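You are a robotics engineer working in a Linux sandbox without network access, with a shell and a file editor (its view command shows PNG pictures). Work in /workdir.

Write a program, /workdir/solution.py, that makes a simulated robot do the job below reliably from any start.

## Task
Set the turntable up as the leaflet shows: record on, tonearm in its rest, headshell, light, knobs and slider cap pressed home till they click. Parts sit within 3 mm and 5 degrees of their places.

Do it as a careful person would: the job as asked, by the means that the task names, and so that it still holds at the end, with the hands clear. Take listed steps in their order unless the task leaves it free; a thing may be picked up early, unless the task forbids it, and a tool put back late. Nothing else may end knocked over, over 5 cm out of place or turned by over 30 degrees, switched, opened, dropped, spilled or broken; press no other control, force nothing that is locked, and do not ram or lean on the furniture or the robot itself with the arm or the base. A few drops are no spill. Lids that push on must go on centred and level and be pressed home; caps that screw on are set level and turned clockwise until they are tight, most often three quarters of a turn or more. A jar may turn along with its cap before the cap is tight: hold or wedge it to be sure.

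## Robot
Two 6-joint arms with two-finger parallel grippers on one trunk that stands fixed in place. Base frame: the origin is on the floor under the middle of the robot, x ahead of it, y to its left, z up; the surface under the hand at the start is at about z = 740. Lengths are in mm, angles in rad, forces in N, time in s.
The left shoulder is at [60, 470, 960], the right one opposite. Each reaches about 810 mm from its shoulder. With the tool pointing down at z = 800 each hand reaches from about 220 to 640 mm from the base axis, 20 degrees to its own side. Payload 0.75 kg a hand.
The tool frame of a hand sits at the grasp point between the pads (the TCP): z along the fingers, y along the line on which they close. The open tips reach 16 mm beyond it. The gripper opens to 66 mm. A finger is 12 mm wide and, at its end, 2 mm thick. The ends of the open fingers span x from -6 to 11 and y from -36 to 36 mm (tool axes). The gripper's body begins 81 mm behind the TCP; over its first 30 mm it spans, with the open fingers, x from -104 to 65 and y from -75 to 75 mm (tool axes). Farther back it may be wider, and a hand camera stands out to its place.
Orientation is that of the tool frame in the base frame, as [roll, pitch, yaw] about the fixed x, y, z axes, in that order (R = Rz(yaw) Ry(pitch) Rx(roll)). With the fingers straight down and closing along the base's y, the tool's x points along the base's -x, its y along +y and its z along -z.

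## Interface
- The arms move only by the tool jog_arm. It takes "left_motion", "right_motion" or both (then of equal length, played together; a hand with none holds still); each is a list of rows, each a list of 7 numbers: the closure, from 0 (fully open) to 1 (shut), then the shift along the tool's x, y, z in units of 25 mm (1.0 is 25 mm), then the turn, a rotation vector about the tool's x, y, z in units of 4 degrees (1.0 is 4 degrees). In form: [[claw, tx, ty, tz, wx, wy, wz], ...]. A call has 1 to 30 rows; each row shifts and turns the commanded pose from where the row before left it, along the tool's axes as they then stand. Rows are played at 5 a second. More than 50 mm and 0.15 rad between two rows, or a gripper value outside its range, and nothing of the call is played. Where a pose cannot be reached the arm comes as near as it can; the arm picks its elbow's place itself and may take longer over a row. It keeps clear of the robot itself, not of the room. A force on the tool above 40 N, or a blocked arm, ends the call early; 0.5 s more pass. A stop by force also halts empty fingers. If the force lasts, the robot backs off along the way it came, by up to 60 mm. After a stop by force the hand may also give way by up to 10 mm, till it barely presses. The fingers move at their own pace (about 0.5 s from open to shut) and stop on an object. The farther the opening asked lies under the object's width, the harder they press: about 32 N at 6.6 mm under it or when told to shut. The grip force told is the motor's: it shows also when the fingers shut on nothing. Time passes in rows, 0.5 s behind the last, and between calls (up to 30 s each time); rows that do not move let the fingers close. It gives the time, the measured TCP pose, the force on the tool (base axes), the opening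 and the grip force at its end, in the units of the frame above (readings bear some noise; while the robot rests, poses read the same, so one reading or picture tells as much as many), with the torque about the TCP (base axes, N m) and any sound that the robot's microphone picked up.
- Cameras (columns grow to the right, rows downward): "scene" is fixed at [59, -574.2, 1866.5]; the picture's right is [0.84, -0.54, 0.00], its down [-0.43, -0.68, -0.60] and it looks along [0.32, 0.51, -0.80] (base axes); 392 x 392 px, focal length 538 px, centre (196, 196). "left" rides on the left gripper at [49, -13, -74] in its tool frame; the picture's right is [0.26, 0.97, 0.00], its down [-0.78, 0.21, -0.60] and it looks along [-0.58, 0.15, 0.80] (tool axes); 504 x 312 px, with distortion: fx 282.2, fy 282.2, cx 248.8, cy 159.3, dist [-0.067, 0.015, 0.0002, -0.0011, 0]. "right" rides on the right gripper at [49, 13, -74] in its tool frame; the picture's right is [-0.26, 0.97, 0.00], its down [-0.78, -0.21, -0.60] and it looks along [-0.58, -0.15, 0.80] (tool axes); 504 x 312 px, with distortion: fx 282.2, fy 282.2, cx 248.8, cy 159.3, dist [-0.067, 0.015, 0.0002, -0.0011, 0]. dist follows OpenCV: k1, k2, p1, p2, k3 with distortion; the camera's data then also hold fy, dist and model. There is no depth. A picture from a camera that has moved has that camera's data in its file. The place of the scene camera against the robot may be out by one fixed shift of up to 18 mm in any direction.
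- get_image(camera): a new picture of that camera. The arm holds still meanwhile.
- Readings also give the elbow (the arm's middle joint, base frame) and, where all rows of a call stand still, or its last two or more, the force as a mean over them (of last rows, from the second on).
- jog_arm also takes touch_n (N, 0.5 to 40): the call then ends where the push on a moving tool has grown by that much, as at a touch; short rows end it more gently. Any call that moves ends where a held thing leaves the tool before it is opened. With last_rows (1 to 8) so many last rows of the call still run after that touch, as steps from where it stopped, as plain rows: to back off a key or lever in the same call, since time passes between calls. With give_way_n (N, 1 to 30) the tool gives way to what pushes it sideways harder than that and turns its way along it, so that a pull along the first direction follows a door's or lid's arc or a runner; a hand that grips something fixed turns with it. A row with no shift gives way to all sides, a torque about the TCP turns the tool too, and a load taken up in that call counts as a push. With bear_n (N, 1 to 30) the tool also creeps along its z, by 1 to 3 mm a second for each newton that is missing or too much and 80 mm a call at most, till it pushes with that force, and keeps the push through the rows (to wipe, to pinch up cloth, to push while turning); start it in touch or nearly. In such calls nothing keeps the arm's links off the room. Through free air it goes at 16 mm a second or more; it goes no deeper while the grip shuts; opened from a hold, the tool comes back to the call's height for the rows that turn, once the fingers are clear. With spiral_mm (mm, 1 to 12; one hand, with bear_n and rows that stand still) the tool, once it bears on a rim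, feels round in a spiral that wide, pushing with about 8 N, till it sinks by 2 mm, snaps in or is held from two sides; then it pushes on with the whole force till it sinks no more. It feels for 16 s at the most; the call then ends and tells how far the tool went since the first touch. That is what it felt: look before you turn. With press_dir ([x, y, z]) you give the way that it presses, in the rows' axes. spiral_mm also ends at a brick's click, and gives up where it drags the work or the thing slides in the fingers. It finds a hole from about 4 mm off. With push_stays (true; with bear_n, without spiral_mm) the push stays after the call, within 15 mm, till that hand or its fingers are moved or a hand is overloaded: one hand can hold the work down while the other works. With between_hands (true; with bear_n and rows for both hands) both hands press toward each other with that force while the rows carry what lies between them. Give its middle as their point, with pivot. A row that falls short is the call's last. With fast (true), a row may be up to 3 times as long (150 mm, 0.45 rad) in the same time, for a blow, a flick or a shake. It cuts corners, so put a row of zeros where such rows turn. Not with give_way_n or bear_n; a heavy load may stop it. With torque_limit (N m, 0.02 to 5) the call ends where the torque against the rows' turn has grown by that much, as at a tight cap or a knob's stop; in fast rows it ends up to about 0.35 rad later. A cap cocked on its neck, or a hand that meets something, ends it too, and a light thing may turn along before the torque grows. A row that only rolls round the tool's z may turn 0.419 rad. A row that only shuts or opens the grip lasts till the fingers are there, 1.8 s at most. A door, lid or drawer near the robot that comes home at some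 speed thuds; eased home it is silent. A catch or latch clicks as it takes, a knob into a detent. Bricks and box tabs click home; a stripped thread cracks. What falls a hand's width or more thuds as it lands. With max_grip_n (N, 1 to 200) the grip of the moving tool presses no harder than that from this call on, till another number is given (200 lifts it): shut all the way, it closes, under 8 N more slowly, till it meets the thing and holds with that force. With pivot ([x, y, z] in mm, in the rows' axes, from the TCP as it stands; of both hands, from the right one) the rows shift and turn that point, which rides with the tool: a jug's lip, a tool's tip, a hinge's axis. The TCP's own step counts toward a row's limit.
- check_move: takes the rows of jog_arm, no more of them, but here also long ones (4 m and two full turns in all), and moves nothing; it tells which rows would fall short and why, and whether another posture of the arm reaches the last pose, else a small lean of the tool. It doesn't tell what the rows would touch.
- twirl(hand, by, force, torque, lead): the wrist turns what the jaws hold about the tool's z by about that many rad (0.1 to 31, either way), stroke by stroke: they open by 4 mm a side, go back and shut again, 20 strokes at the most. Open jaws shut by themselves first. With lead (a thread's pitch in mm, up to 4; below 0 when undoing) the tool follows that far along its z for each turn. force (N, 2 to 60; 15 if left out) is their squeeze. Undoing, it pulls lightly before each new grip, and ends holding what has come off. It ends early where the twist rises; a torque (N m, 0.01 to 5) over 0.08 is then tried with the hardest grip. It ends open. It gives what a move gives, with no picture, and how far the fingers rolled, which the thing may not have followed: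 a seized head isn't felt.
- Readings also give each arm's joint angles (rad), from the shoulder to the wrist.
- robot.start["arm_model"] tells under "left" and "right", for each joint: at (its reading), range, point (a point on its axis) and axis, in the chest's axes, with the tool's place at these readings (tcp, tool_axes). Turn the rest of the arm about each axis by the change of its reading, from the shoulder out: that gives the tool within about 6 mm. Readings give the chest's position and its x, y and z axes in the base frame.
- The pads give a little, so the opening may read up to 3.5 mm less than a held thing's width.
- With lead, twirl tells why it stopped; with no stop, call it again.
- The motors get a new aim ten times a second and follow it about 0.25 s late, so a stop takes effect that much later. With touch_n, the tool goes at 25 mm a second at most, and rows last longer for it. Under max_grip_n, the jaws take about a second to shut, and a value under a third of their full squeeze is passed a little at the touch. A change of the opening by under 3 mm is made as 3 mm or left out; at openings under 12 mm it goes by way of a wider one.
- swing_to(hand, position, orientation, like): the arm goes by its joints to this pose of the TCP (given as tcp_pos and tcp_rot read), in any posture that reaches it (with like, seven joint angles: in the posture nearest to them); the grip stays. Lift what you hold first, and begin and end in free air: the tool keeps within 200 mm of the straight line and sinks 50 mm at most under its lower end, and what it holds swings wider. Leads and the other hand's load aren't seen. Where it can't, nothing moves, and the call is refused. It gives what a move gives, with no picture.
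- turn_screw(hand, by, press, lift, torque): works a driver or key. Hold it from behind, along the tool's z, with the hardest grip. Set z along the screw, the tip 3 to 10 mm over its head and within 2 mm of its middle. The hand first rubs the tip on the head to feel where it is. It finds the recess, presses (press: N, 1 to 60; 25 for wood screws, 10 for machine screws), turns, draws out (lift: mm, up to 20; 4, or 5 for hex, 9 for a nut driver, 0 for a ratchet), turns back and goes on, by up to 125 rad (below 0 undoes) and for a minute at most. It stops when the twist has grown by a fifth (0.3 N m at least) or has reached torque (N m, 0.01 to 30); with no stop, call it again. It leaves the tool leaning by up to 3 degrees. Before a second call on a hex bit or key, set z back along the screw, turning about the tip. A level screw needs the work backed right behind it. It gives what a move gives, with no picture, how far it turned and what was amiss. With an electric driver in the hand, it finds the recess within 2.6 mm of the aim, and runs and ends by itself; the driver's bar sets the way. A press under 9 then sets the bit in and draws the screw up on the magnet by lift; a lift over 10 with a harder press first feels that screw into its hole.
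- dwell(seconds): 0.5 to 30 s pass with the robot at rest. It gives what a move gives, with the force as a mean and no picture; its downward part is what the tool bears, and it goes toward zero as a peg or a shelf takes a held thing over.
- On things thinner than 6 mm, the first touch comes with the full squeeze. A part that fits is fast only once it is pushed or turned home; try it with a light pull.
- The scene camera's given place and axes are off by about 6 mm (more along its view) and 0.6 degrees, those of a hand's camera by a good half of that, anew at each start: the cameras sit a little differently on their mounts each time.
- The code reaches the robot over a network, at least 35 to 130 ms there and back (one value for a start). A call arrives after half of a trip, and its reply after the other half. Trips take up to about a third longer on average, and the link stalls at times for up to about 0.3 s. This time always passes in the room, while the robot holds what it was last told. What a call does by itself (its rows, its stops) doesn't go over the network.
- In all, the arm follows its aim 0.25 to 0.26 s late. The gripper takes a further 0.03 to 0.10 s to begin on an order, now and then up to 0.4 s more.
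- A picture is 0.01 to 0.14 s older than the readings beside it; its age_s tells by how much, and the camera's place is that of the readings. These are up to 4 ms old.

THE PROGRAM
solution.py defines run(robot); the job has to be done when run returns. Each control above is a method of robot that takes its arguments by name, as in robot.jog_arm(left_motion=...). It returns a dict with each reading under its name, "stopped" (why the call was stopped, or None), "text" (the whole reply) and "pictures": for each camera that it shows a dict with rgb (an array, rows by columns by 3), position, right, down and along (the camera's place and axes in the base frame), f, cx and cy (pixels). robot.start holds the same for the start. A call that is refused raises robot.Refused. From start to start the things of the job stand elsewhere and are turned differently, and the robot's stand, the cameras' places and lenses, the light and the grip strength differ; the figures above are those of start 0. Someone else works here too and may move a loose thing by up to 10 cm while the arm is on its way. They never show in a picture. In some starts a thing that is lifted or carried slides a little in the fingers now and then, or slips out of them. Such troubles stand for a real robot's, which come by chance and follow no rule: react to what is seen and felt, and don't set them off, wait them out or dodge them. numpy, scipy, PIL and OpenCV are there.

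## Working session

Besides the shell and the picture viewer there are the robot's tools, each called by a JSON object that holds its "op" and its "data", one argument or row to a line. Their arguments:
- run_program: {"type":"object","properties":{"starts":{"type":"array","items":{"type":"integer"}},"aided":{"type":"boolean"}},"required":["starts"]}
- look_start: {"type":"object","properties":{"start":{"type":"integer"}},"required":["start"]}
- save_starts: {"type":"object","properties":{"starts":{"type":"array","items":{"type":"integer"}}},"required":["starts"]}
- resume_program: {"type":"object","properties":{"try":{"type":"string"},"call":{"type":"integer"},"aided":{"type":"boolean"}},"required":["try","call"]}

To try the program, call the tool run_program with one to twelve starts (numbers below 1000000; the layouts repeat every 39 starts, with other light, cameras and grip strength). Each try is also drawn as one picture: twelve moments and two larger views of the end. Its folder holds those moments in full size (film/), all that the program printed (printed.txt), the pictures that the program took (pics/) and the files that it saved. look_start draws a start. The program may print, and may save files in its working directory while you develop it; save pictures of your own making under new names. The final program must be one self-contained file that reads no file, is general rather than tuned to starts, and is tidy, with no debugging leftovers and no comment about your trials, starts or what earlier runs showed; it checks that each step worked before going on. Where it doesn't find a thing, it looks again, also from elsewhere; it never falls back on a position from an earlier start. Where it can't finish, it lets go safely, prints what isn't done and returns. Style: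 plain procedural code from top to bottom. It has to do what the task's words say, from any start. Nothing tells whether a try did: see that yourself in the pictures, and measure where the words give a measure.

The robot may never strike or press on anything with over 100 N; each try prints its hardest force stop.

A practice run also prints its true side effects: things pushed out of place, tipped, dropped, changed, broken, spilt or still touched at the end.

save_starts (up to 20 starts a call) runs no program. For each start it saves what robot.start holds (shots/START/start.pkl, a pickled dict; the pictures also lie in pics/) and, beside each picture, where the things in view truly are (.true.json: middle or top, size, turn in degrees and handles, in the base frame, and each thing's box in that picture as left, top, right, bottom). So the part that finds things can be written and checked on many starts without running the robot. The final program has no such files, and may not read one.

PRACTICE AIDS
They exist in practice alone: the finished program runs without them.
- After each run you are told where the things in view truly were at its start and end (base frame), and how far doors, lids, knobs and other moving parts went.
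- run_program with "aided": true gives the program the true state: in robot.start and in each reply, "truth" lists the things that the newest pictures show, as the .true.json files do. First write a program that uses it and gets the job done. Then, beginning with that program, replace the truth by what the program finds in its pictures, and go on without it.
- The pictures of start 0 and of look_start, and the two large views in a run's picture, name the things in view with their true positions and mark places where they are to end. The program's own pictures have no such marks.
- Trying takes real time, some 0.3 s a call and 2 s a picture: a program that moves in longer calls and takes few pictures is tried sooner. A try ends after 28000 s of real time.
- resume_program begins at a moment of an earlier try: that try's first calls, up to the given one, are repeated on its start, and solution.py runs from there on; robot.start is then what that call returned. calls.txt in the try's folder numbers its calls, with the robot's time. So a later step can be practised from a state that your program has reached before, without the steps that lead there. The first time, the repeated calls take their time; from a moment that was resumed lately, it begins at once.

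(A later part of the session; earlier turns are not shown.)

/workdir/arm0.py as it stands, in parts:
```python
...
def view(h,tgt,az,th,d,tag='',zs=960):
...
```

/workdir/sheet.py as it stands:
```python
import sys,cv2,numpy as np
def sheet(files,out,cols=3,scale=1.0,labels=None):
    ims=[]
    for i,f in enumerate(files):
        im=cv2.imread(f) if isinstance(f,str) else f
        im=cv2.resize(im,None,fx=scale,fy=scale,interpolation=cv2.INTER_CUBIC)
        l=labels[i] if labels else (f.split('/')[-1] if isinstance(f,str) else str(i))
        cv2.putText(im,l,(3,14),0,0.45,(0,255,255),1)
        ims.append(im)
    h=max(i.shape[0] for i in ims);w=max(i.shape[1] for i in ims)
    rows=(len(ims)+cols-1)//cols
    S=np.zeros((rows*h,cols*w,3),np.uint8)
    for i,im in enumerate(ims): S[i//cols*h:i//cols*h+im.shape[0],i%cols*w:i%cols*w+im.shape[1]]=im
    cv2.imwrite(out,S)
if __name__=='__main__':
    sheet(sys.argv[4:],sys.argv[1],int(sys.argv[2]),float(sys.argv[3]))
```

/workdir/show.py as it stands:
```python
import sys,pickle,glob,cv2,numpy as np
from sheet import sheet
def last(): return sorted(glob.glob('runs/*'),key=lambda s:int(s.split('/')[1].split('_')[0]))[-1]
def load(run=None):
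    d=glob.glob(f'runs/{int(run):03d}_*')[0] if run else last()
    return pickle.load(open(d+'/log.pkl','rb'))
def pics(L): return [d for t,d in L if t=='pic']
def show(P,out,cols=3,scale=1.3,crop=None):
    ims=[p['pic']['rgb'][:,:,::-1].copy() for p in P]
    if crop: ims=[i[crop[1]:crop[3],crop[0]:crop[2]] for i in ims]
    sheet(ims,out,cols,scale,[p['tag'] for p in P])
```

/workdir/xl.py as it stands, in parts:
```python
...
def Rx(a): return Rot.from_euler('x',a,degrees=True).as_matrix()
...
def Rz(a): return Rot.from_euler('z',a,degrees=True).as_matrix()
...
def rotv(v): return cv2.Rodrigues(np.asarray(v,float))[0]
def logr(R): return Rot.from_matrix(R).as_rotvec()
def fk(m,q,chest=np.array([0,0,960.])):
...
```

```bash
cd /workdir; python3 -c "
from show import *
P=pics(load())[3:];print(len(P))
show([p for p in P if p['tag'][:3] not in('cal','gri')],'v/a.png',4,2.2,(140,30,360,230));show([p for p in P if p['tag'][:3]=='gri'],'v/b.png',2,1.8)"
```

```text
72
```

View /workdir/v/a.png

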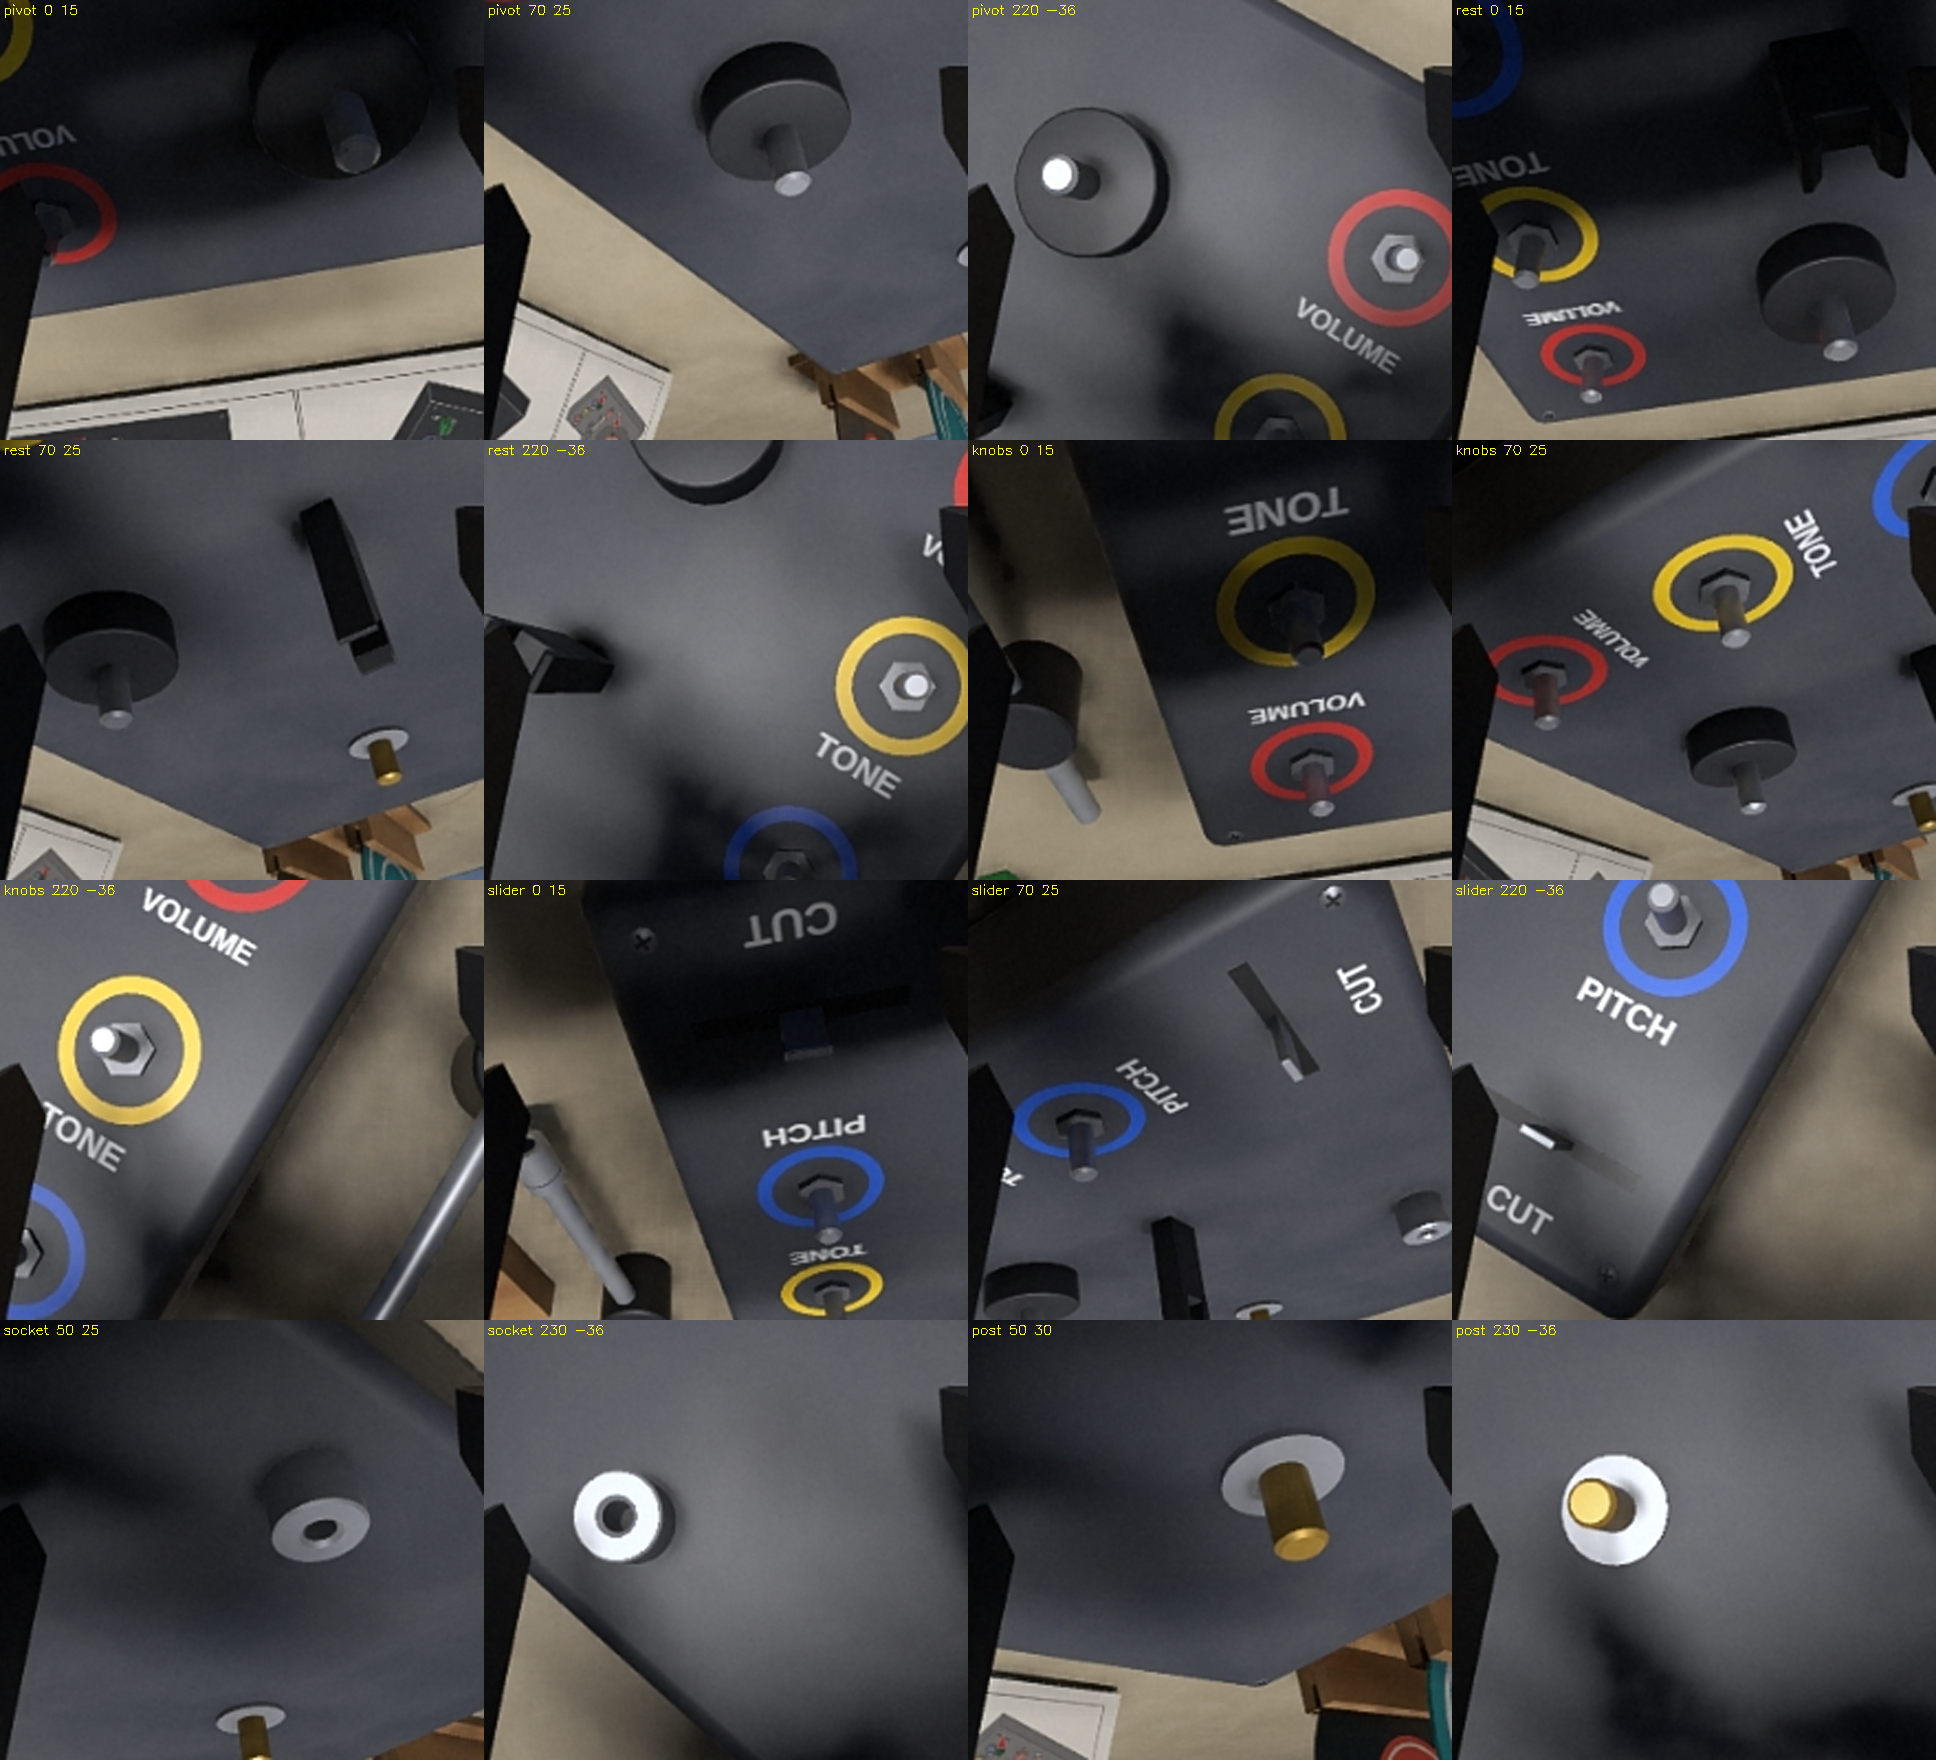

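View /workdir/v/b.png

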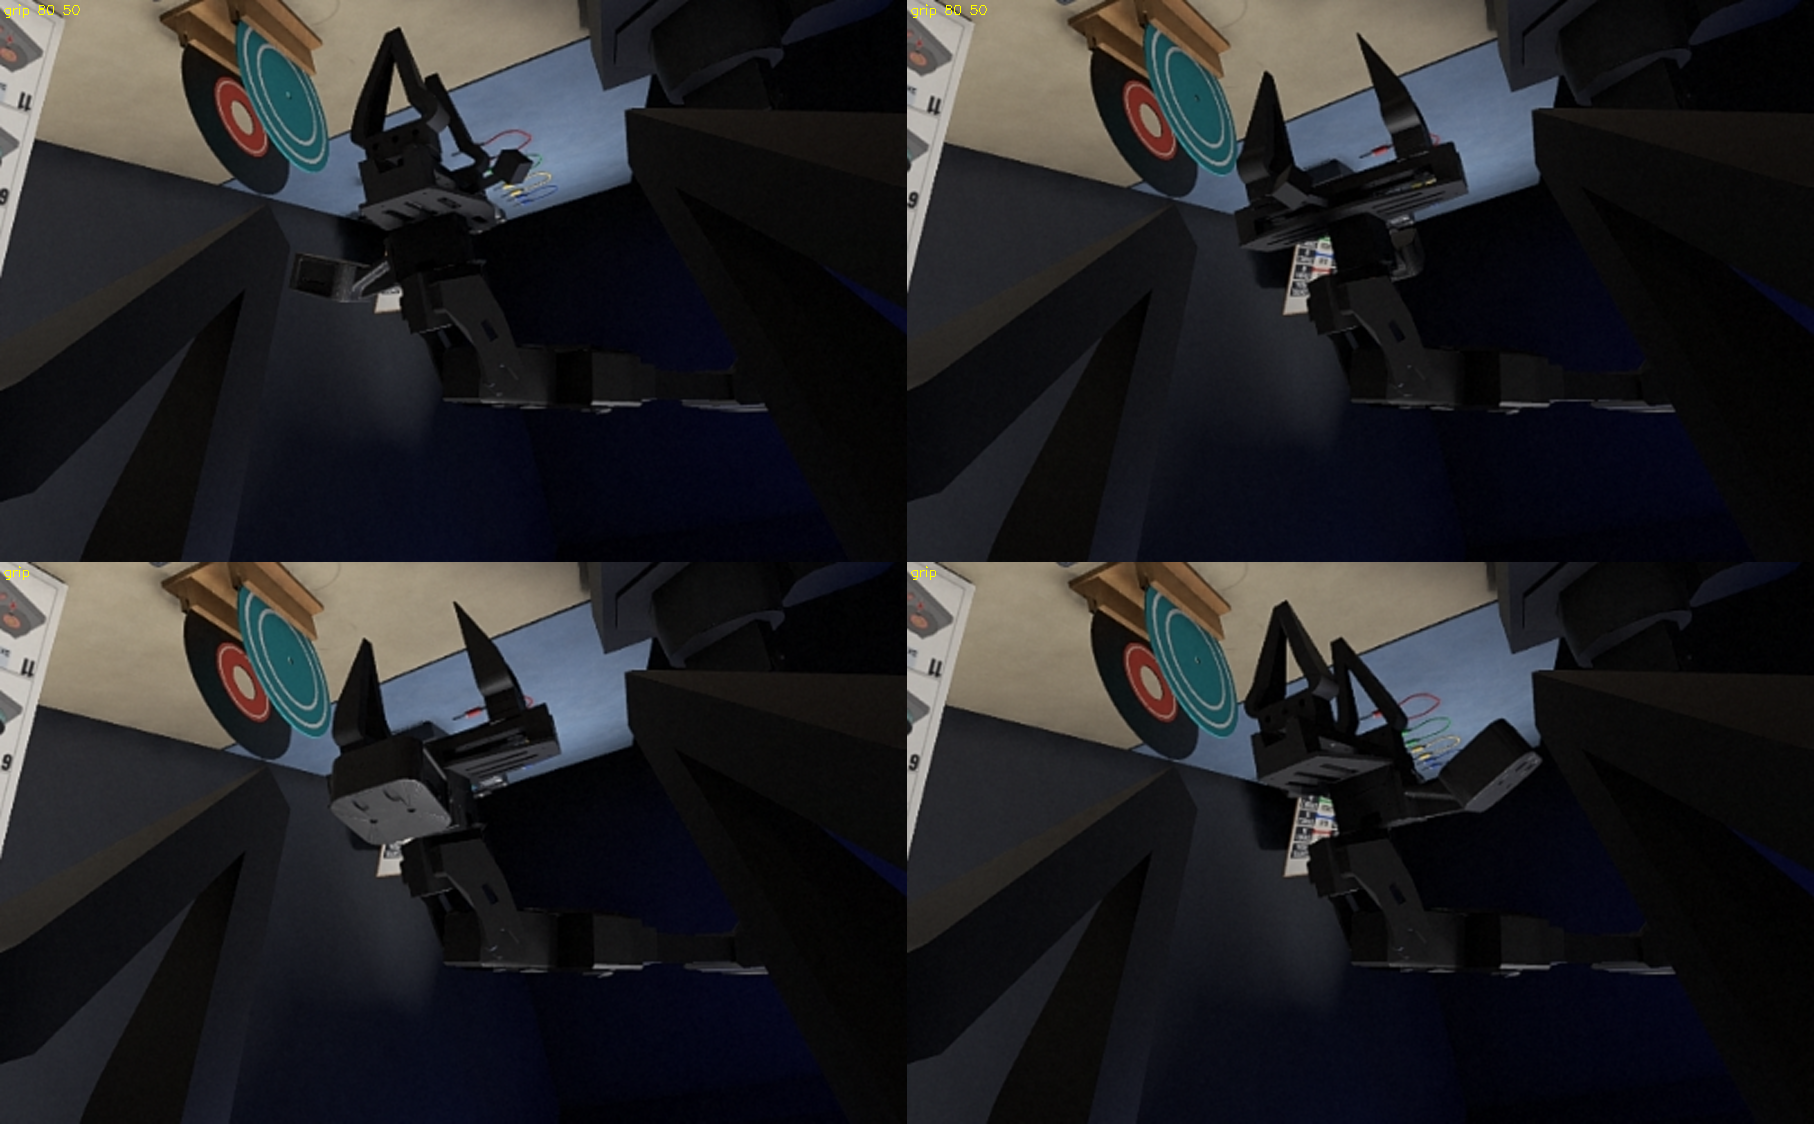

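```bash
cd /workdir; cat > an1.py <<'E'
from xl import *
from show import *
def grav(m,q):
    # torque regressors: masses at elbow-mid, forearm, wrist, hand centre, hand offset
    p,R,ax,pt=fk(m,q); g=np.array([0,0,-1.])
    def tq(c,upto): return np.array([ax[j]@np.cross(c-pt[j],g) if j<=upto else 0 for j in range(6)])/1000
    return np.c_[tq(pt[2],1),tq(pt[4],3),tq(pt[5],5),tq(p,5),tq(p+100*R[:,0],5)-tq(p,5)]
for run in (7,8):
  L=load(run);M=L[0][1]['arm_model']
  for h in ('left','right'):
    D=[d for t,d in L if t=='move' and d['h']==h]
    if len(D)<30: continue
    q=np.array([d['q'] for d in D]);qc=np.array([d['qc'] for d in D])
    dq=np.diff(q,axis=0,prepend=q[:1]);e=q-qc
    ok=np.abs(e).max(1)<0.1
    G=np.array([grav(M[h],x) for x in q])
    print(run,h,len(D),ok.sum())
    for j in range(6):
        k=ok&(np.abs(dq[:,j])>0.01)
        cols={0:[],1:[0,1,3,4],2:[1,3,4],3:[3,4],4:[3,4],5:[4]}[j]
        A=np.c_[G[:,j,cols],np.sign(dq[:,j]),np.ones(len(q))]
        c=np.linalg.lstsq(A[k],e[k,j],rcond=None)[0]
        print(j,k.sum(),c*1000,'res',(1000*(A[k]@c-e[k,j]).std()).round(2),'raw',(1000*e[k,j].std()).round(1))
E
python3 an1.py
```

```text
7 right 56 48
0 22 [-4.85 -0.21] res 2.06 raw 5.3
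1 47 [ 22.05  10.17  19.31 -14.54 -11.3    0.24] res 3.03 raw 11.2
2 47 [ 28.08 -12.33  13.08  -8.72   6.32] res 3.28 raw 9.8
3 46 [59.78 -2.79 -5.84  0.22] res 5.65 raw 9.0
4 47 [38.39 -3.82 -3.66 -0.03] res 3.17 raw 4.9
5 47 [-1153.18    -7.44    -0.81] res 5.63 raw 9.6
8 left 77 77
0 26 [-5.31  0.12] res 1.69 raw 5.6
1 52 [ 23.63  16.65   8.32  -0.51 -11.37   2.46] res 4.55 raw 11.5
2 64 [213.58 114.98  11.96  -9.54 -85.45] res 9.14 raw 13.9
3 43 [47.11 -5.14 -4.39 -0.65] res 5.13 raw 8.0
4 68 [ 26.   -29.06  -3.45  -0.78] res 6.02 raw 7.1
5 57 [-7.79 -6.65 -1.06] res 4.75 raw 8.2
8 right 123 123
0 46 [-4.65 -0.24] res 2.08 raw 5.1
1 105 [ 31.89  17.8   14.63  -9.75 -12.93  -1.36] res 3.23 raw 12.3
2 109 [-2.05  1.91 12.56 -9.18  8.47] res 5.36 raw 10.5
3 100 [ 57.58 -11.09  -3.43  -0.78] res 7.14 raw 8.8
4 112 [ 22.08 -17.34  -3.14   1.75] res 4.08 raw 5.2
5 106 [-481.29   -5.77    0.36] res 7.04 raw 9.2
```

```bash
cd /workdir; cat > dev.py <<'E'
from xl import *
from show import *
from scipy.optimize import least_squares
def mk(R=np.eye(3),t=(0,0,0)):
    T=np.eye(4);T[:3,:3]=R;T[:3,3]=t;return T
def inv(T): return mk(T[:3,:3].T,-T[:3,:3].T@T[:3,3])
def ap(T,X): return np.asarray(X,float)@T[:3,:3].T+T[:3,3]
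def ex(v): return mk(rotv(v[3:6]),v[:3])
def lg(T): return np.r_[T[:3,3],logr(T[:3,:3])]
def camT(c):
    u,_,v=np.linalg.svd(np.c_[c['right'],c['down'],c['along']]);return mk(u@v,c['position'])
def proj(c,X):
    x=X[...,0]/X[...,2];y=X[...,1]/X[...,2]
    k1,k2,p1,p2,k3=c.get('dist',np.zeros(5));r2=x*x+y*y;s=1+r2*(k1+r2*k2)
    return np.stack([c['f']*(x*s+2*p1*x*y+p2*(r2+2*x*x))+c['cx']-.5,c.get('fy',c['f'])*(y*s+p1*(r2+2*y*y)+2*p2*x*y)+c['cy']-.5],-1)
def thingT(t):
    if t['tilt']>45:
        R=Rz(t['yaw'])@Rx(90) if t['name']!='slider cap' else Rz(t['yaw'])
    else: R=Rz(t['yaw'])
    return mk(R,t['centre'])
def boxpose(p):
    c=p['pic'];T0=camT(c);P=[];U=[]
    for t in p['truth']:
        if 'box' in t and t['name'] not in('slider cap','leaflet'):
            b=np.array(t['box'],float)
            X=ap(thingT(t),np.array([[i,j,k] for i in(-.5,.5) for j in(-.5,.5) for k in(-.5,.5)])*t['size'])
            P.append(X);U.append(b)
    def res(v):
        Ti=inv(T0@ex(v));r=[v[:3]/10,v[3:]/.05]
        for X,b in zip(P,U):
            Y=ap(Ti,X)
            if (Y[:,2]<30).any() or (np.abs(Y[:,:2]/Y[:,2:])>1.3).any(): continue
            u=proj(c,Y);e=np.r_[u.min(0),u.max(0)]-b
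            r.append(e*((b>0)&(b<[503,311,503,311])))
        r=np.concatenate(r);return np.r_[r,np.zeros(100-len(r))]
    s=least_squares(res,np.zeros(6),x_scale=[1,1,1,.003,.003,.003],loss='soft_l1')
    return T0@ex(s.x),s.x,np.abs(s.fun[6:]).max(),(s.fun[6:]!=0).sum()
E
python3 -c "
from dev import *
P=[p for p in pics(load(8)) if p['tag'][:3]=='cal']
for p in P[::3]:
    T,v,e,n=boxpose(p);print(p['cam'],p['tag'][:20],v[:3],np.degrees(v[3:]),round(e,1),n)
print([t for t in P[0]['truth'] if 'box' in t])
"
```

```text
right cal 0.18234578074872 [0. 0. 0.] [0. 0. 0.] 0.0 0
right cal 165.543002732988 [0. 0. 0.] [0. 0. 0.] 0.0 0
right cal 46.0673607102306 [0. 0. 0.] [0. 0. 0.] 0.0 0
right cal 194.377317414044 [0. 0. 0.] [0. 0. 0.] 0.0 0
right cal 68.4989164500233 [0. 0. 0.] [0. 0. 0.] 0.0 0
right cal 211.477939756600 [0. 0. 0.] [0. 0. 0.] 0.0 0
right cal 87.6280463872833 [0. 0. 0.] [0. 0. 0.] 0.0 0
right cal 257.107196858408 [0. 0. 0.] [0. 0. 0.] 0.0 0
right cal 84.7505142707257 [0. 0. 0.] [0. 0. 0.] 0.0 0
left cal 147.940360218185 [0. 0. 0.] [0. 0. 0.] 0.0 0
left cal -88.345201656973 [0. 0. 0.] [0. 0. 0.] 0.0 0
left cal 175.523024694332 [0. 0. 0.] [0. 0. 0.] 0.0 0
left cal -20.365918410701 [0. 0. 0.] [0. 0. 0.] 0.0 0
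left cal 155.667818095638 [0. 0. 0.] [0. 0. 0.] 0.0 0
left cal 4.15561759350087 [0. 0. 0.] [0. 0. 0.] 0.0 0
left cal 67.4330666909229 [0. 0. 0.] [0. 0. 0.] 0.0 0
left cal -66.844877791691 [0. 0. 0.] [0. 0. 0.] 0.0 0
left cal 83.6248447910606 [0. 0. 0.] [0. 0. 0.] 0.0 0
[]
```

```bash
cd /workdir; cat >> dev.py <<'E'
def shot(s,c):
    d=pickle.load(open(f'shots/{s}/start.pkl','rb'))
    return dict(cam=c,tag=f'{s}{c}',pic=d['pictures'][c],truth=json.load(open(f'shots/{s}/pics/000_{c}.true.json'))['things'],r=d)
def ortho(c,Tco,z,xr=(-170,170),yr=(-120,120),k=2.5):
    xs=np.arange(xr[0],xr[1],1/k);ys=np.arange(yr[1],yr[0],-1/k)
    X=np.stack([*np.meshgrid(xs,ys),np.full((len(ys),len(xs)),z)],-1)
    u=proj(c,ap(Tco,X)).astype(np.float32)
    im=cv2.remap(c['rgb'][:,:,::-1].copy(),u[...,0],u[...,1],cv2.INTER_CUBIC)
    for x in range(-160,161,20): cv2.line(im,(int((x-xr[0])*k),0),(int((x-xr[0])*k),9999),(0,120,0) if x else (0,255,0),1)
    for y in range(-100,101,20): cv2.line(im,(0,int((yr[1]-y)*k)),(9999,int((yr[1]-y)*k)),(0,120,0) if y else (0,255,0),1)
    return im
E
python3 -c "
from dev import *
ims=[]
for s in range(12):
  for c in ('left','right'):
    p=shot(s,c);T,v,e,n=boxpose(p);print(p['tag'],v[:3],np.degrees(v[3:]),round(e,1),n)
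    b=[t for t in p['truth'] if t['name']=='turntable base']
    if b and p['tag'] in ('0right','5left','2left','2right'):
        B=mk(Rz(b[0]['yaw']),[*b[0]['centre'][:2],740]);ims.append(ortho(p['pic'],inv(T)@B,38))
sheet(ims,'v/a.png',2)
"
```

```text
0left [ -3.06   4.64 -14.62] [ 4.98  1.73 -0.22] 23.0 28
0right [-33.92  19.23 -13.49] [-1.49  4.07  1.12] 10.8 21
1left [ 18.71 -20.04 -31.67] [-7.23 -2.37  0.77] 74.3 24
1right [ 3.22 -6.67 -6.85] [-1.4  -1.56 -1.58] 18.5 12
2left [  0.75   3.99 -29.68] [ 0.71 -0.82  0.27] 72.7 33
2right [-9.22  2.45 -9.27] [-0.62  2.04  4.34] 13.1 34
3left [ 24.17   5.99 -43.91] [-0.62 -1.97 -3.47] 33.3 26
3right [-12.02 -19.53  -0.86] [-4.02  2.52  1.35] 5.2 15
4left [ -9.74  13.85 -45.16] [-0.64 -0.49  2.81] 88.1 34
4right [-10.71   9.85 -11.52] [1.98 0.69 2.81] 10.7 31
5left [ 21.    -6.8  -10.65] [-5.9  -5.37 -0.16] 50.6 27
5right [-0.34 -5.88 -1.97] [ 0.52  3.51 -6.07] 17.0 37
6left [ 6.29  4.37 -3.67] [-1.09  1.78 -0.19] 24.4 18
6right [-7.13  9.01 -5.88] [ 0.68  1.14 -0.59] 20.9 30
7left [-100.05  -11.6   -24.99] [-2.47 10.9  -4.14] 35.1 14
7right [ -0.88   7.49 -12.41] [1.02 1.65 3.55] 7.0 20
8left [  2.93  -6.04 -15.23] [-3.3   1.85 -0.25] 72.9 33
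8right [ -2.09 -25.56  -1.45] [-2.73  1.    1.84] 6.4 19
9left [-1.5   1.01 -0.92] [-0.35 -0.19 -0.15] 45.3 15
9right [-24.93  22.74 -15.78] [3.76 0.98 0.25] 10.1 30
10left [ -8.42 -12.46 -20.72] [-1.61  3.71 -4.49] 28.9 25
10right [-15.07  -1.4   -9.03] [3.67 3.22 2.84] 15.8 43
11left [  6.31  24.72 -15.75] [-0.73  6.61 -1.66] 57.3 27
11right [-4.96 -5.21 -1.28] [0.35 1.66 0.3 ] 14.9 34
```

View /workdir/v/a.png

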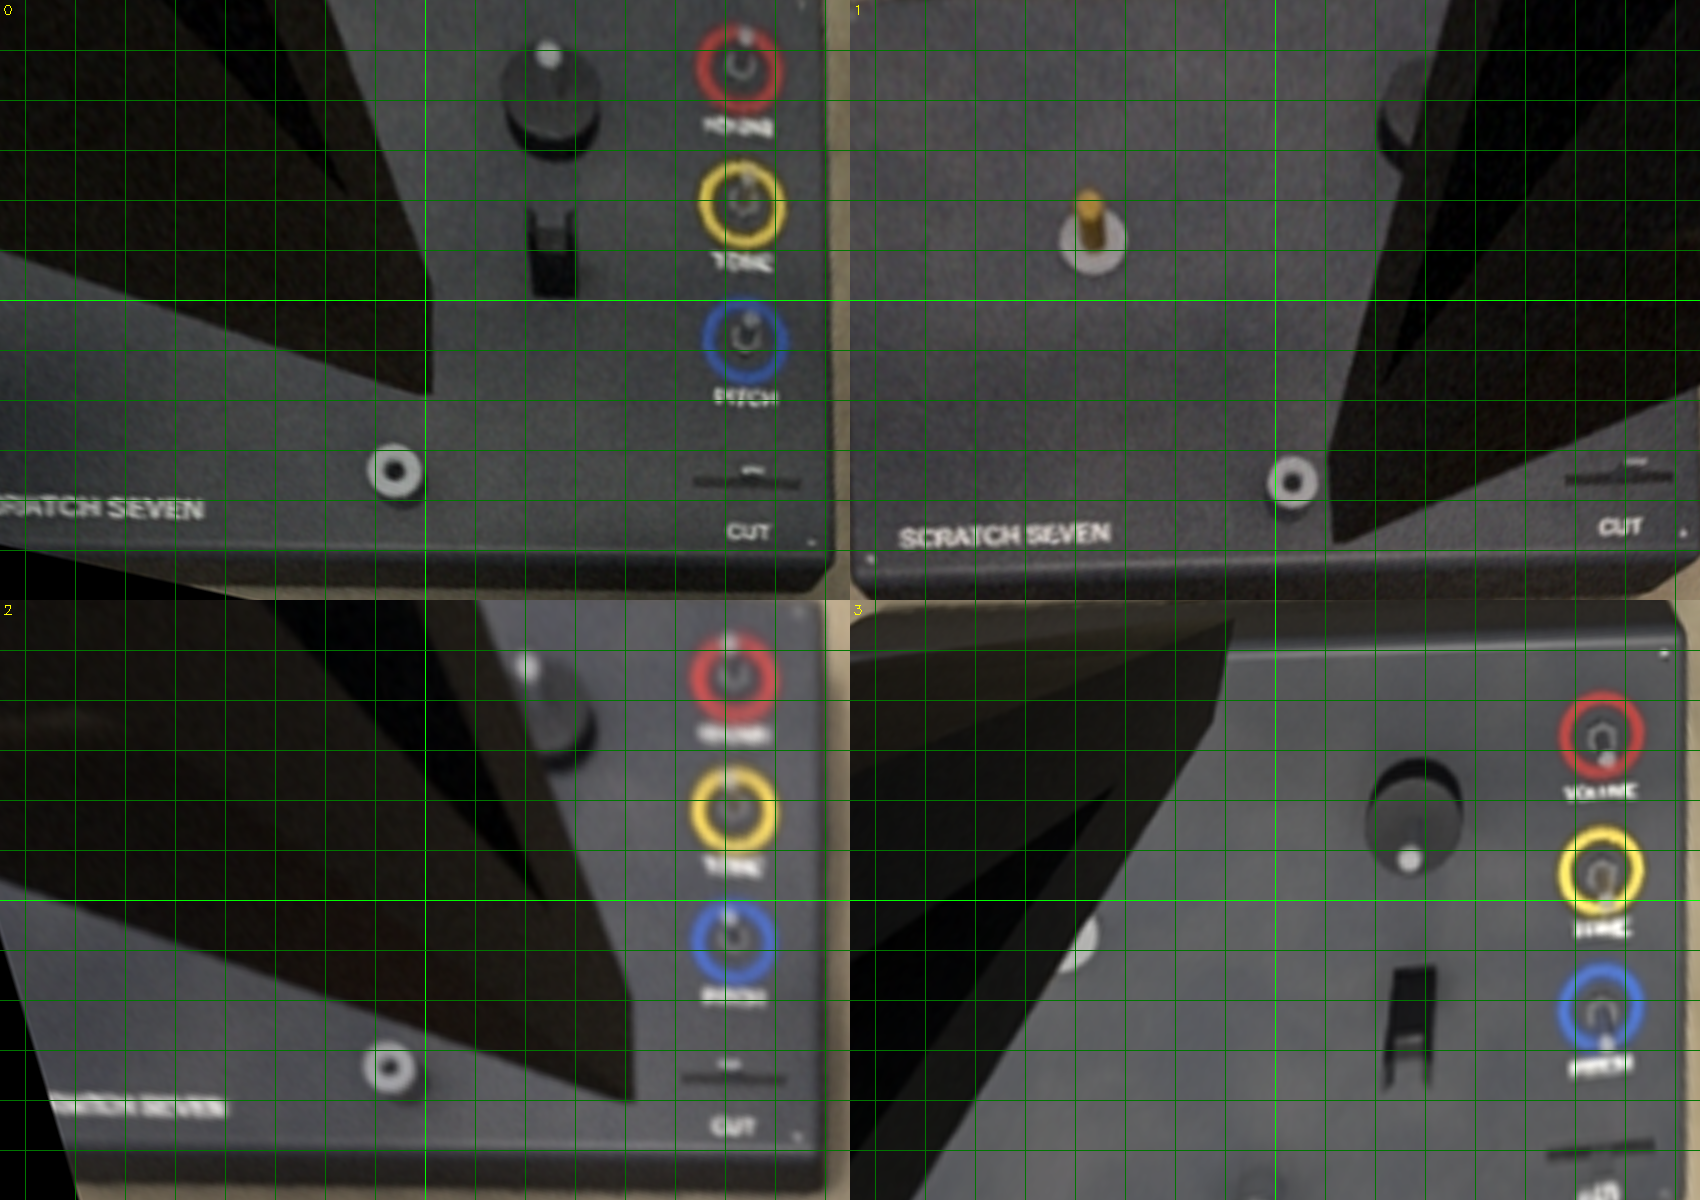

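```bash
mkdir -p /workdir/src; cd /workdir/src; cat > 10_geom.py <<'E'
# ---------------------------------------------------------------- poses

def rot(vector):
    return cv2.Rodrigues(np.asarray(vector, float))[0]


def rx(degrees):
    return rot([np.radians(degrees), 0, 0])


def ry(degrees):
    return rot([0, np.radians(degrees), 0])


def rz(degrees):
    return rot([0, 0, np.radians(degrees)])


def pose(R=EYE, t=(0, 0, 0)):
    T = np.eye(4)
    T[:3, :3], T[:3, 3] = R, t
    return T


def shift(*t):
    return pose(EYE, np.ravel(t))


def inv(T):
    return pose(T[:3, :3].T, -T[:3, :3].T @ T[:3, 3])


def apply(T, X):
    return np.asarray(X, float) @ T[:3, :3].T + T[:3, 3]


def step_pose(v):
    """The pose of a small step: three shifts and a rotation vector."""
    return pose(rot(v[3:6]), v[:3])


def step_of(T):
    return np.r_[T[:3, 3], Rotation.from_matrix(T[:3, :3]).as_rotvec()]


def moved(T, t):
    """T shifted by t in the outer frame."""
    return shift(t) @ T


def squared_up(R):
    u, _, v = np.linalg.svd(R)
    return u @ v


def unit(v):
    v = np.asarray(v, float)
    return v / (np.linalg.norm(v, axis=-1, keepdims=True) + 1e-12)


def norm(v):
    return np.linalg.norm(v, axis=-1)


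def angle_between(A, B):
    return np.degrees(norm(step_of(inv(A) @ B)[3:]))


def heading(v):
    return np.degrees(np.arctan2(v[1], v[0]))


def wrap(degrees):
    return (degrees + 180) % 360 - 180


def carry_matrix(T):
    """Turns a small step in T's own frame into the same step in the outer frame."""
    R, t = T[:3, :3], T[:3, 3]
    return np.block([[R, np.cross(t, R.T).T], [np.zeros((3, 3)), R]])


E
cat > 20_shapes.py <<'E'
# ---------------------------------------------------------------- shapes
# A shape is a list of convex solids and printed lines. Each is cut into short edges that carry
# the normals of the faces beside them, a point on their inner side and the colour found there.

def cut_edges(a, b, na, nb, inner, colour, weight, printed):
    count = np.ceil(norm(b - a) / np.clip(norm(b - a) / 40, 1.5, 6)).astype(int)
    i = np.repeat(np.arange(len(a)), count)
    along = ((np.arange(len(i)) - np.repeat(np.cumsum(count) - count, count) + 0.5) / count[i])[:, None]
    return dict(mid=a[i] + along * (b - a)[i], run=((b - a) / count[:, None])[i], na=na[i], nb=nb[i],
                inner=np.broadcast_to(inner, a.shape)[i], colour=np.full(len(i), COLOURS.index(colour)),
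                weight=np.full(len(i), float(weight)), printed=np.full(len(i), printed))


def solid(points, colour, weight=1.0):
    points = np.asarray(points, float)
    hull = ConvexHull(points)
    face, corner = np.nonzero(hull.neighbors > np.arange(len(hull.simplices))[:, None])
    na, nb = hull.equations[face, :3], hull.equations[hull.neighbors[face, corner], :3]
    bent = (na * nb).sum(1) < 0.99999
    a, b = (points[hull.simplices[face, (corner + k) % 3]][bent] for k in (1, 2))
    middle = points.mean(0)
    return dict(edges=cut_edges(a, b, na[bent], nb[bent], middle, colour, weight, False), points=points,
                planes=np.unique(hull.equations.round(5), axis=0), middle=middle,
                radius=norm(points - middle).max())


def circle_points(r, z):
    a = np.linspace(0, 2 * np.pi, int(np.clip(4 * r, 24, 120)), endpoint=False)
    return np.c_[r * np.cos(a), r * np.sin(a), np.full(len(a), float(z))]


def turned(profile, colour, T=np.eye(4), weight=1.0):
    """A solid of revolution about z, from (radius, height) pairs."""
    widest = max(r for r, _ in profile)
    ring = circle_points(widest, 0) / widest
    return solid(apply(T, np.vstack([ring * r + [0, 0, z] for r, z in profile])), colour, weight)


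def rod(r, z0, z1, colour, T=np.eye(4), ends=(0, 0), weight=1.0):
    """A cylinder about z, with chamfers of the given sizes at its two ends."""
    profile = {(r - ends[0], z0), (r, z0 + ends[0]), (r, z1 - ends[1]), (r - ends[1], z1)}
    return turned(sorted(profile), colour, T, weight)


def block(low, high, colour, fillet=0.0, weight=1.0):
    low, high = np.array(low, float), np.array(high, float)
    signs = np.array(list(product((-1, 1), repeat=3)))
    ball = unit([v for v in product(range(3), repeat=3) if max(v) == 2]) if fillet else np.zeros((1, 3))
    points = (low + high) / 2 + signs[:, None] * ((high - low) / 2 - fillet + fillet * ball)
    return solid(points.reshape(-1, 3), colour, weight)


def printed_lines(a, b, inner, facing, colour, weight=1.0):
    a, b = np.array(a, float), np.array(b, float)
    facing = np.broadcast_to(np.array(facing, float), a.shape)
    return dict(edges=cut_edges(a, b, facing, facing, inner, colour, weight, True))


def printed_circle(r, z, colour, T=np.eye(4), hole=False, facing=1, weight=1.0):
    """A circle on a face across z; the colour lies inside it, or outside if it is a hole."""
    ring = circle_points(r, z)
    inner = apply(T, ring * [1.5, 1.5, 1] if hole else ring * [0.5, 0.5, 1])
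    return printed_lines(apply(T, ring), apply(T, np.roll(ring, 1, 0)), inner, facing * T[:3, 2], colour, weight)


def shape(pieces):
    edges = {key: np.concatenate([p["edges"][key] for p in pieces]) for key in pieces[0]["edges"]}
    edges["piece"] = np.concatenate([np.full(len(p["edges"]["mid"]), i) for i, p in enumerate(pieces)])
    return dict(edges=edges, solids=[p for p in pieces if "planes" in p])


def hidden(X, eye, solids, margin):
    """Which points are cut off from the eye by the solids, grown by the margin."""
    out = np.zeros(len(X), bool)
    ray = X - eye
    square = (ray * ray).sum(1)
    for s in solids:
        to = s["middle"] - eye
        near = norm(np.clip(ray @ to / square, 0, 1)[:, None] * ray - to) < s["radius"] + 2 * max(margin, 0)
        near = np.flatnonzero(near & ~out)
        if len(near):
            slope = ray[near] @ s["planes"][:, :3].T
            height = s["planes"][:, :3] @ eye + s["planes"][:, 3] - margin
            t = -height / np.where(np.abs(slope) < 1e-9, 1e-9, slope)
            enter = np.where(slope <= -1e-9, t, 0).max(1)
            leave = np.where(slope > -1e-9, t, 1).min(1)
            out[near] = np.maximum(enter, 0) < np.minimum(leave, 1)
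    return out


E
cat > 30_fit.py <<'E'
# ---------------------------------------------------------------- fitting shapes to pictures

def project(view, X):
    z = np.maximum(X[..., 2], 1e-3)
    x, y = X[..., 0] / z, X[..., 1] / z
    k1, k2, p1, p2, _ = view["dist"]
    r2 = np.minimum(x * x + y * y, 4)
    s = 1 + r2 * (k1 + r2 * k2)
    return np.stack([view["f"] * (x * s + 2 * p1 * x * y + p2 * (r2 + 2 * x * x)) + view["cx"],
                     view["fy"] * (y * s + p1 * (r2 + 2 * y * y) + 2 * p2 * x * y) + view["cy"]], -1)


def rays(view, pixels):
    K = np.array([[view["f"], 0, view["cx"]], [0, view["fy"], view["cy"]], [0, 0, 1]])
    xy = cv2.undistortPoints(np.asarray(pixels, float).reshape(-1, 1, 2), K, view["dist"]).reshape(-1, 2)
    return np.c_[xy, np.ones(len(xy))]


def in_picture(view, pixels, border=2):
    h, w = view["rgb"].shape[:2]
    return ((pixels >= border) & (pixels <= [w - 1 - border, h - 1 - border])).all(-1)


def pick_pixels(image, pixels, way=cv2.INTER_LINEAR):
    maps = pixels.astype(np.float32).reshape(-1, pixels.shape[-2], 2)
    out = cv2.remap(image, maps, None, way, borderMode=cv2.BORDER_REPLICATE)
    return out.reshape(pixels.shape[:-1] + image.shape[2:])


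def outline(view, form, T, blockers=(), most=700):
    """Samples of the visible outline of a shape whose pose in the camera's frame is T."""
    e = form["edges"]
    eye = inv(T)[:3, 3]
    sight = eye - e["mid"]
    a, b = (e["na"] * sight).sum(1), (e["nb"] * sight).sum(1)
    i = np.flatnonzero(np.where(e["printed"], a > 0.12 * norm(sight), a * b < 0) & (e["weight"] > 0))
    Y = apply(T, e["mid"][i])
    at = project(view, Y)
    keep = (Y[:, 2] > 15) & in_picture(view, at, 3)
    i, Y, at = i[keep], Y[keep], at[keep]
    run = project(view, Y + e["run"][i] @ T[:3, :3].T) - at
    length = norm(run)
    gap = max(2.0, length.sum() / most)
    keep = np.diff(np.floor(np.cumsum(length) / gap), prepend=0) > 0
    keep[keep] = ~hidden(e["mid"][i[keep]], eye, form["solids"], -0.25)
    for other, T_other, margin in blockers:
        back = inv(T_other)
        keep[keep] = ~hidden(apply(back, Y[keep]), back[:3, 3], other["solids"], margin)
    i, Y, at, run = i[keep], Y[keep], at[keep], run[keep]
    normal = unit(run[:, ::-1] * [1, -1])
    inward = project(view, Y + 0.2 * unit(e["inner"][i] - e["mid"][i]) @ T[:3, :3].T) - at
    normal *= np.where((inward * normal).sum(1) > 0, -1, 1)[:, None]
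    return dict(X=e["mid"][i], at=at, normal=normal, colour=e["colour"][i], piece=e["piece"][i],
                weight=e["weight"][i])


def edge_strength(view, line, reach):
    """How much each place across the outline looks like the edge of a thing of that colour."""
    s = np.arange(-reach - 1, reach + 1.01, 0.5)
    along = line["normal"][:, None, ::-1] * [1, -1]
    at = line["at"][:, None] + s[:, None] * line["normal"][:, None]
    profile = sum(pick_pixels(view["image"], at + k * along, cv2.INTER_CUBIC) for k in (-1, 0, 1)) / 3
    change = norm(profile[:, 3:-1] + profile[:, 4:] - profile[:, 1:-3] - profile[:, :-4]) / 2
    bright = norm(profile[:, 2:-2])
    like = likeness(profile, line["colour"][:, None])
    falls = (like[:, :-4] - like[:, 4:])
    return s[2:-2], change, change / (0.25 * bright + 12 + change), falls
E
cd ..; cat > head.py <<'E'
from itertools import product
import cv2
import numpy as np
from scipy.spatial import ConvexHull
from scipy.spatial.transform import Rotation
EYE=np.eye(3)
COLOURS=["any","dark","light","steel","red","yellow","blue","green","gold","orange","teal","wood"]
E
python3 -c "
from dev import *
P=pics(load(7))+[shot(s,'right') for s in range(0,12)]
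# colour casts
for p in P[:2]+P[-12:]:
    im=p['pic']['rgb'].reshape(-1,3).astype(float);k=(im.sum(1)>250)&(im[:,0]>im[:,2]*1.1)
    print(p['tag'],np.median(im[k],0),np.median(im[k]/im[k].sum(1)[:,None],0).round(3).tolist(), np.median(np.abs(np.diff(p['pic']['rgb'][:,:,1].astype(float),2,axis=1))))
"
```

```text
 [134. 123.  98.] [0.377, 0.346, 0.276] 2.0
 [156. 145. 117.] [0.372, 0.347, 0.281] 2.0
0right [120. 110.  87.] [0.376, 0.347, 0.276] 3.0
1right [151. 134. 106.] [0.386, 0.343, 0.271] 1.0
2right [152. 136. 112.] [0.377, 0.34, 0.283] 2.0
3right [150. 135. 107.] [0.381, 0.344, 0.275] 2.0
4right [145. 135. 111.] [0.369, 0.345, 0.286] 1.0
5right [144. 136. 106.] [0.371, 0.352, 0.276] 1.0
6right [137. 124. 100.] [0.378, 0.345, 0.277] 2.0
7right [140. 126.  98.] [0.384, 0.346, 0.27] 1.0
8right [123. 110.  90.] [0.378, 0.342, 0.28] 1.0
9right [133. 118.  96.] [0.381, 0.339, 0.28] 2.0
10right [163. 147. 117.] [0.378, 0.345, 0.277] 1.0
11right [134. 118.  93.] [0.387, 0.342, 0.271] 3.0
```

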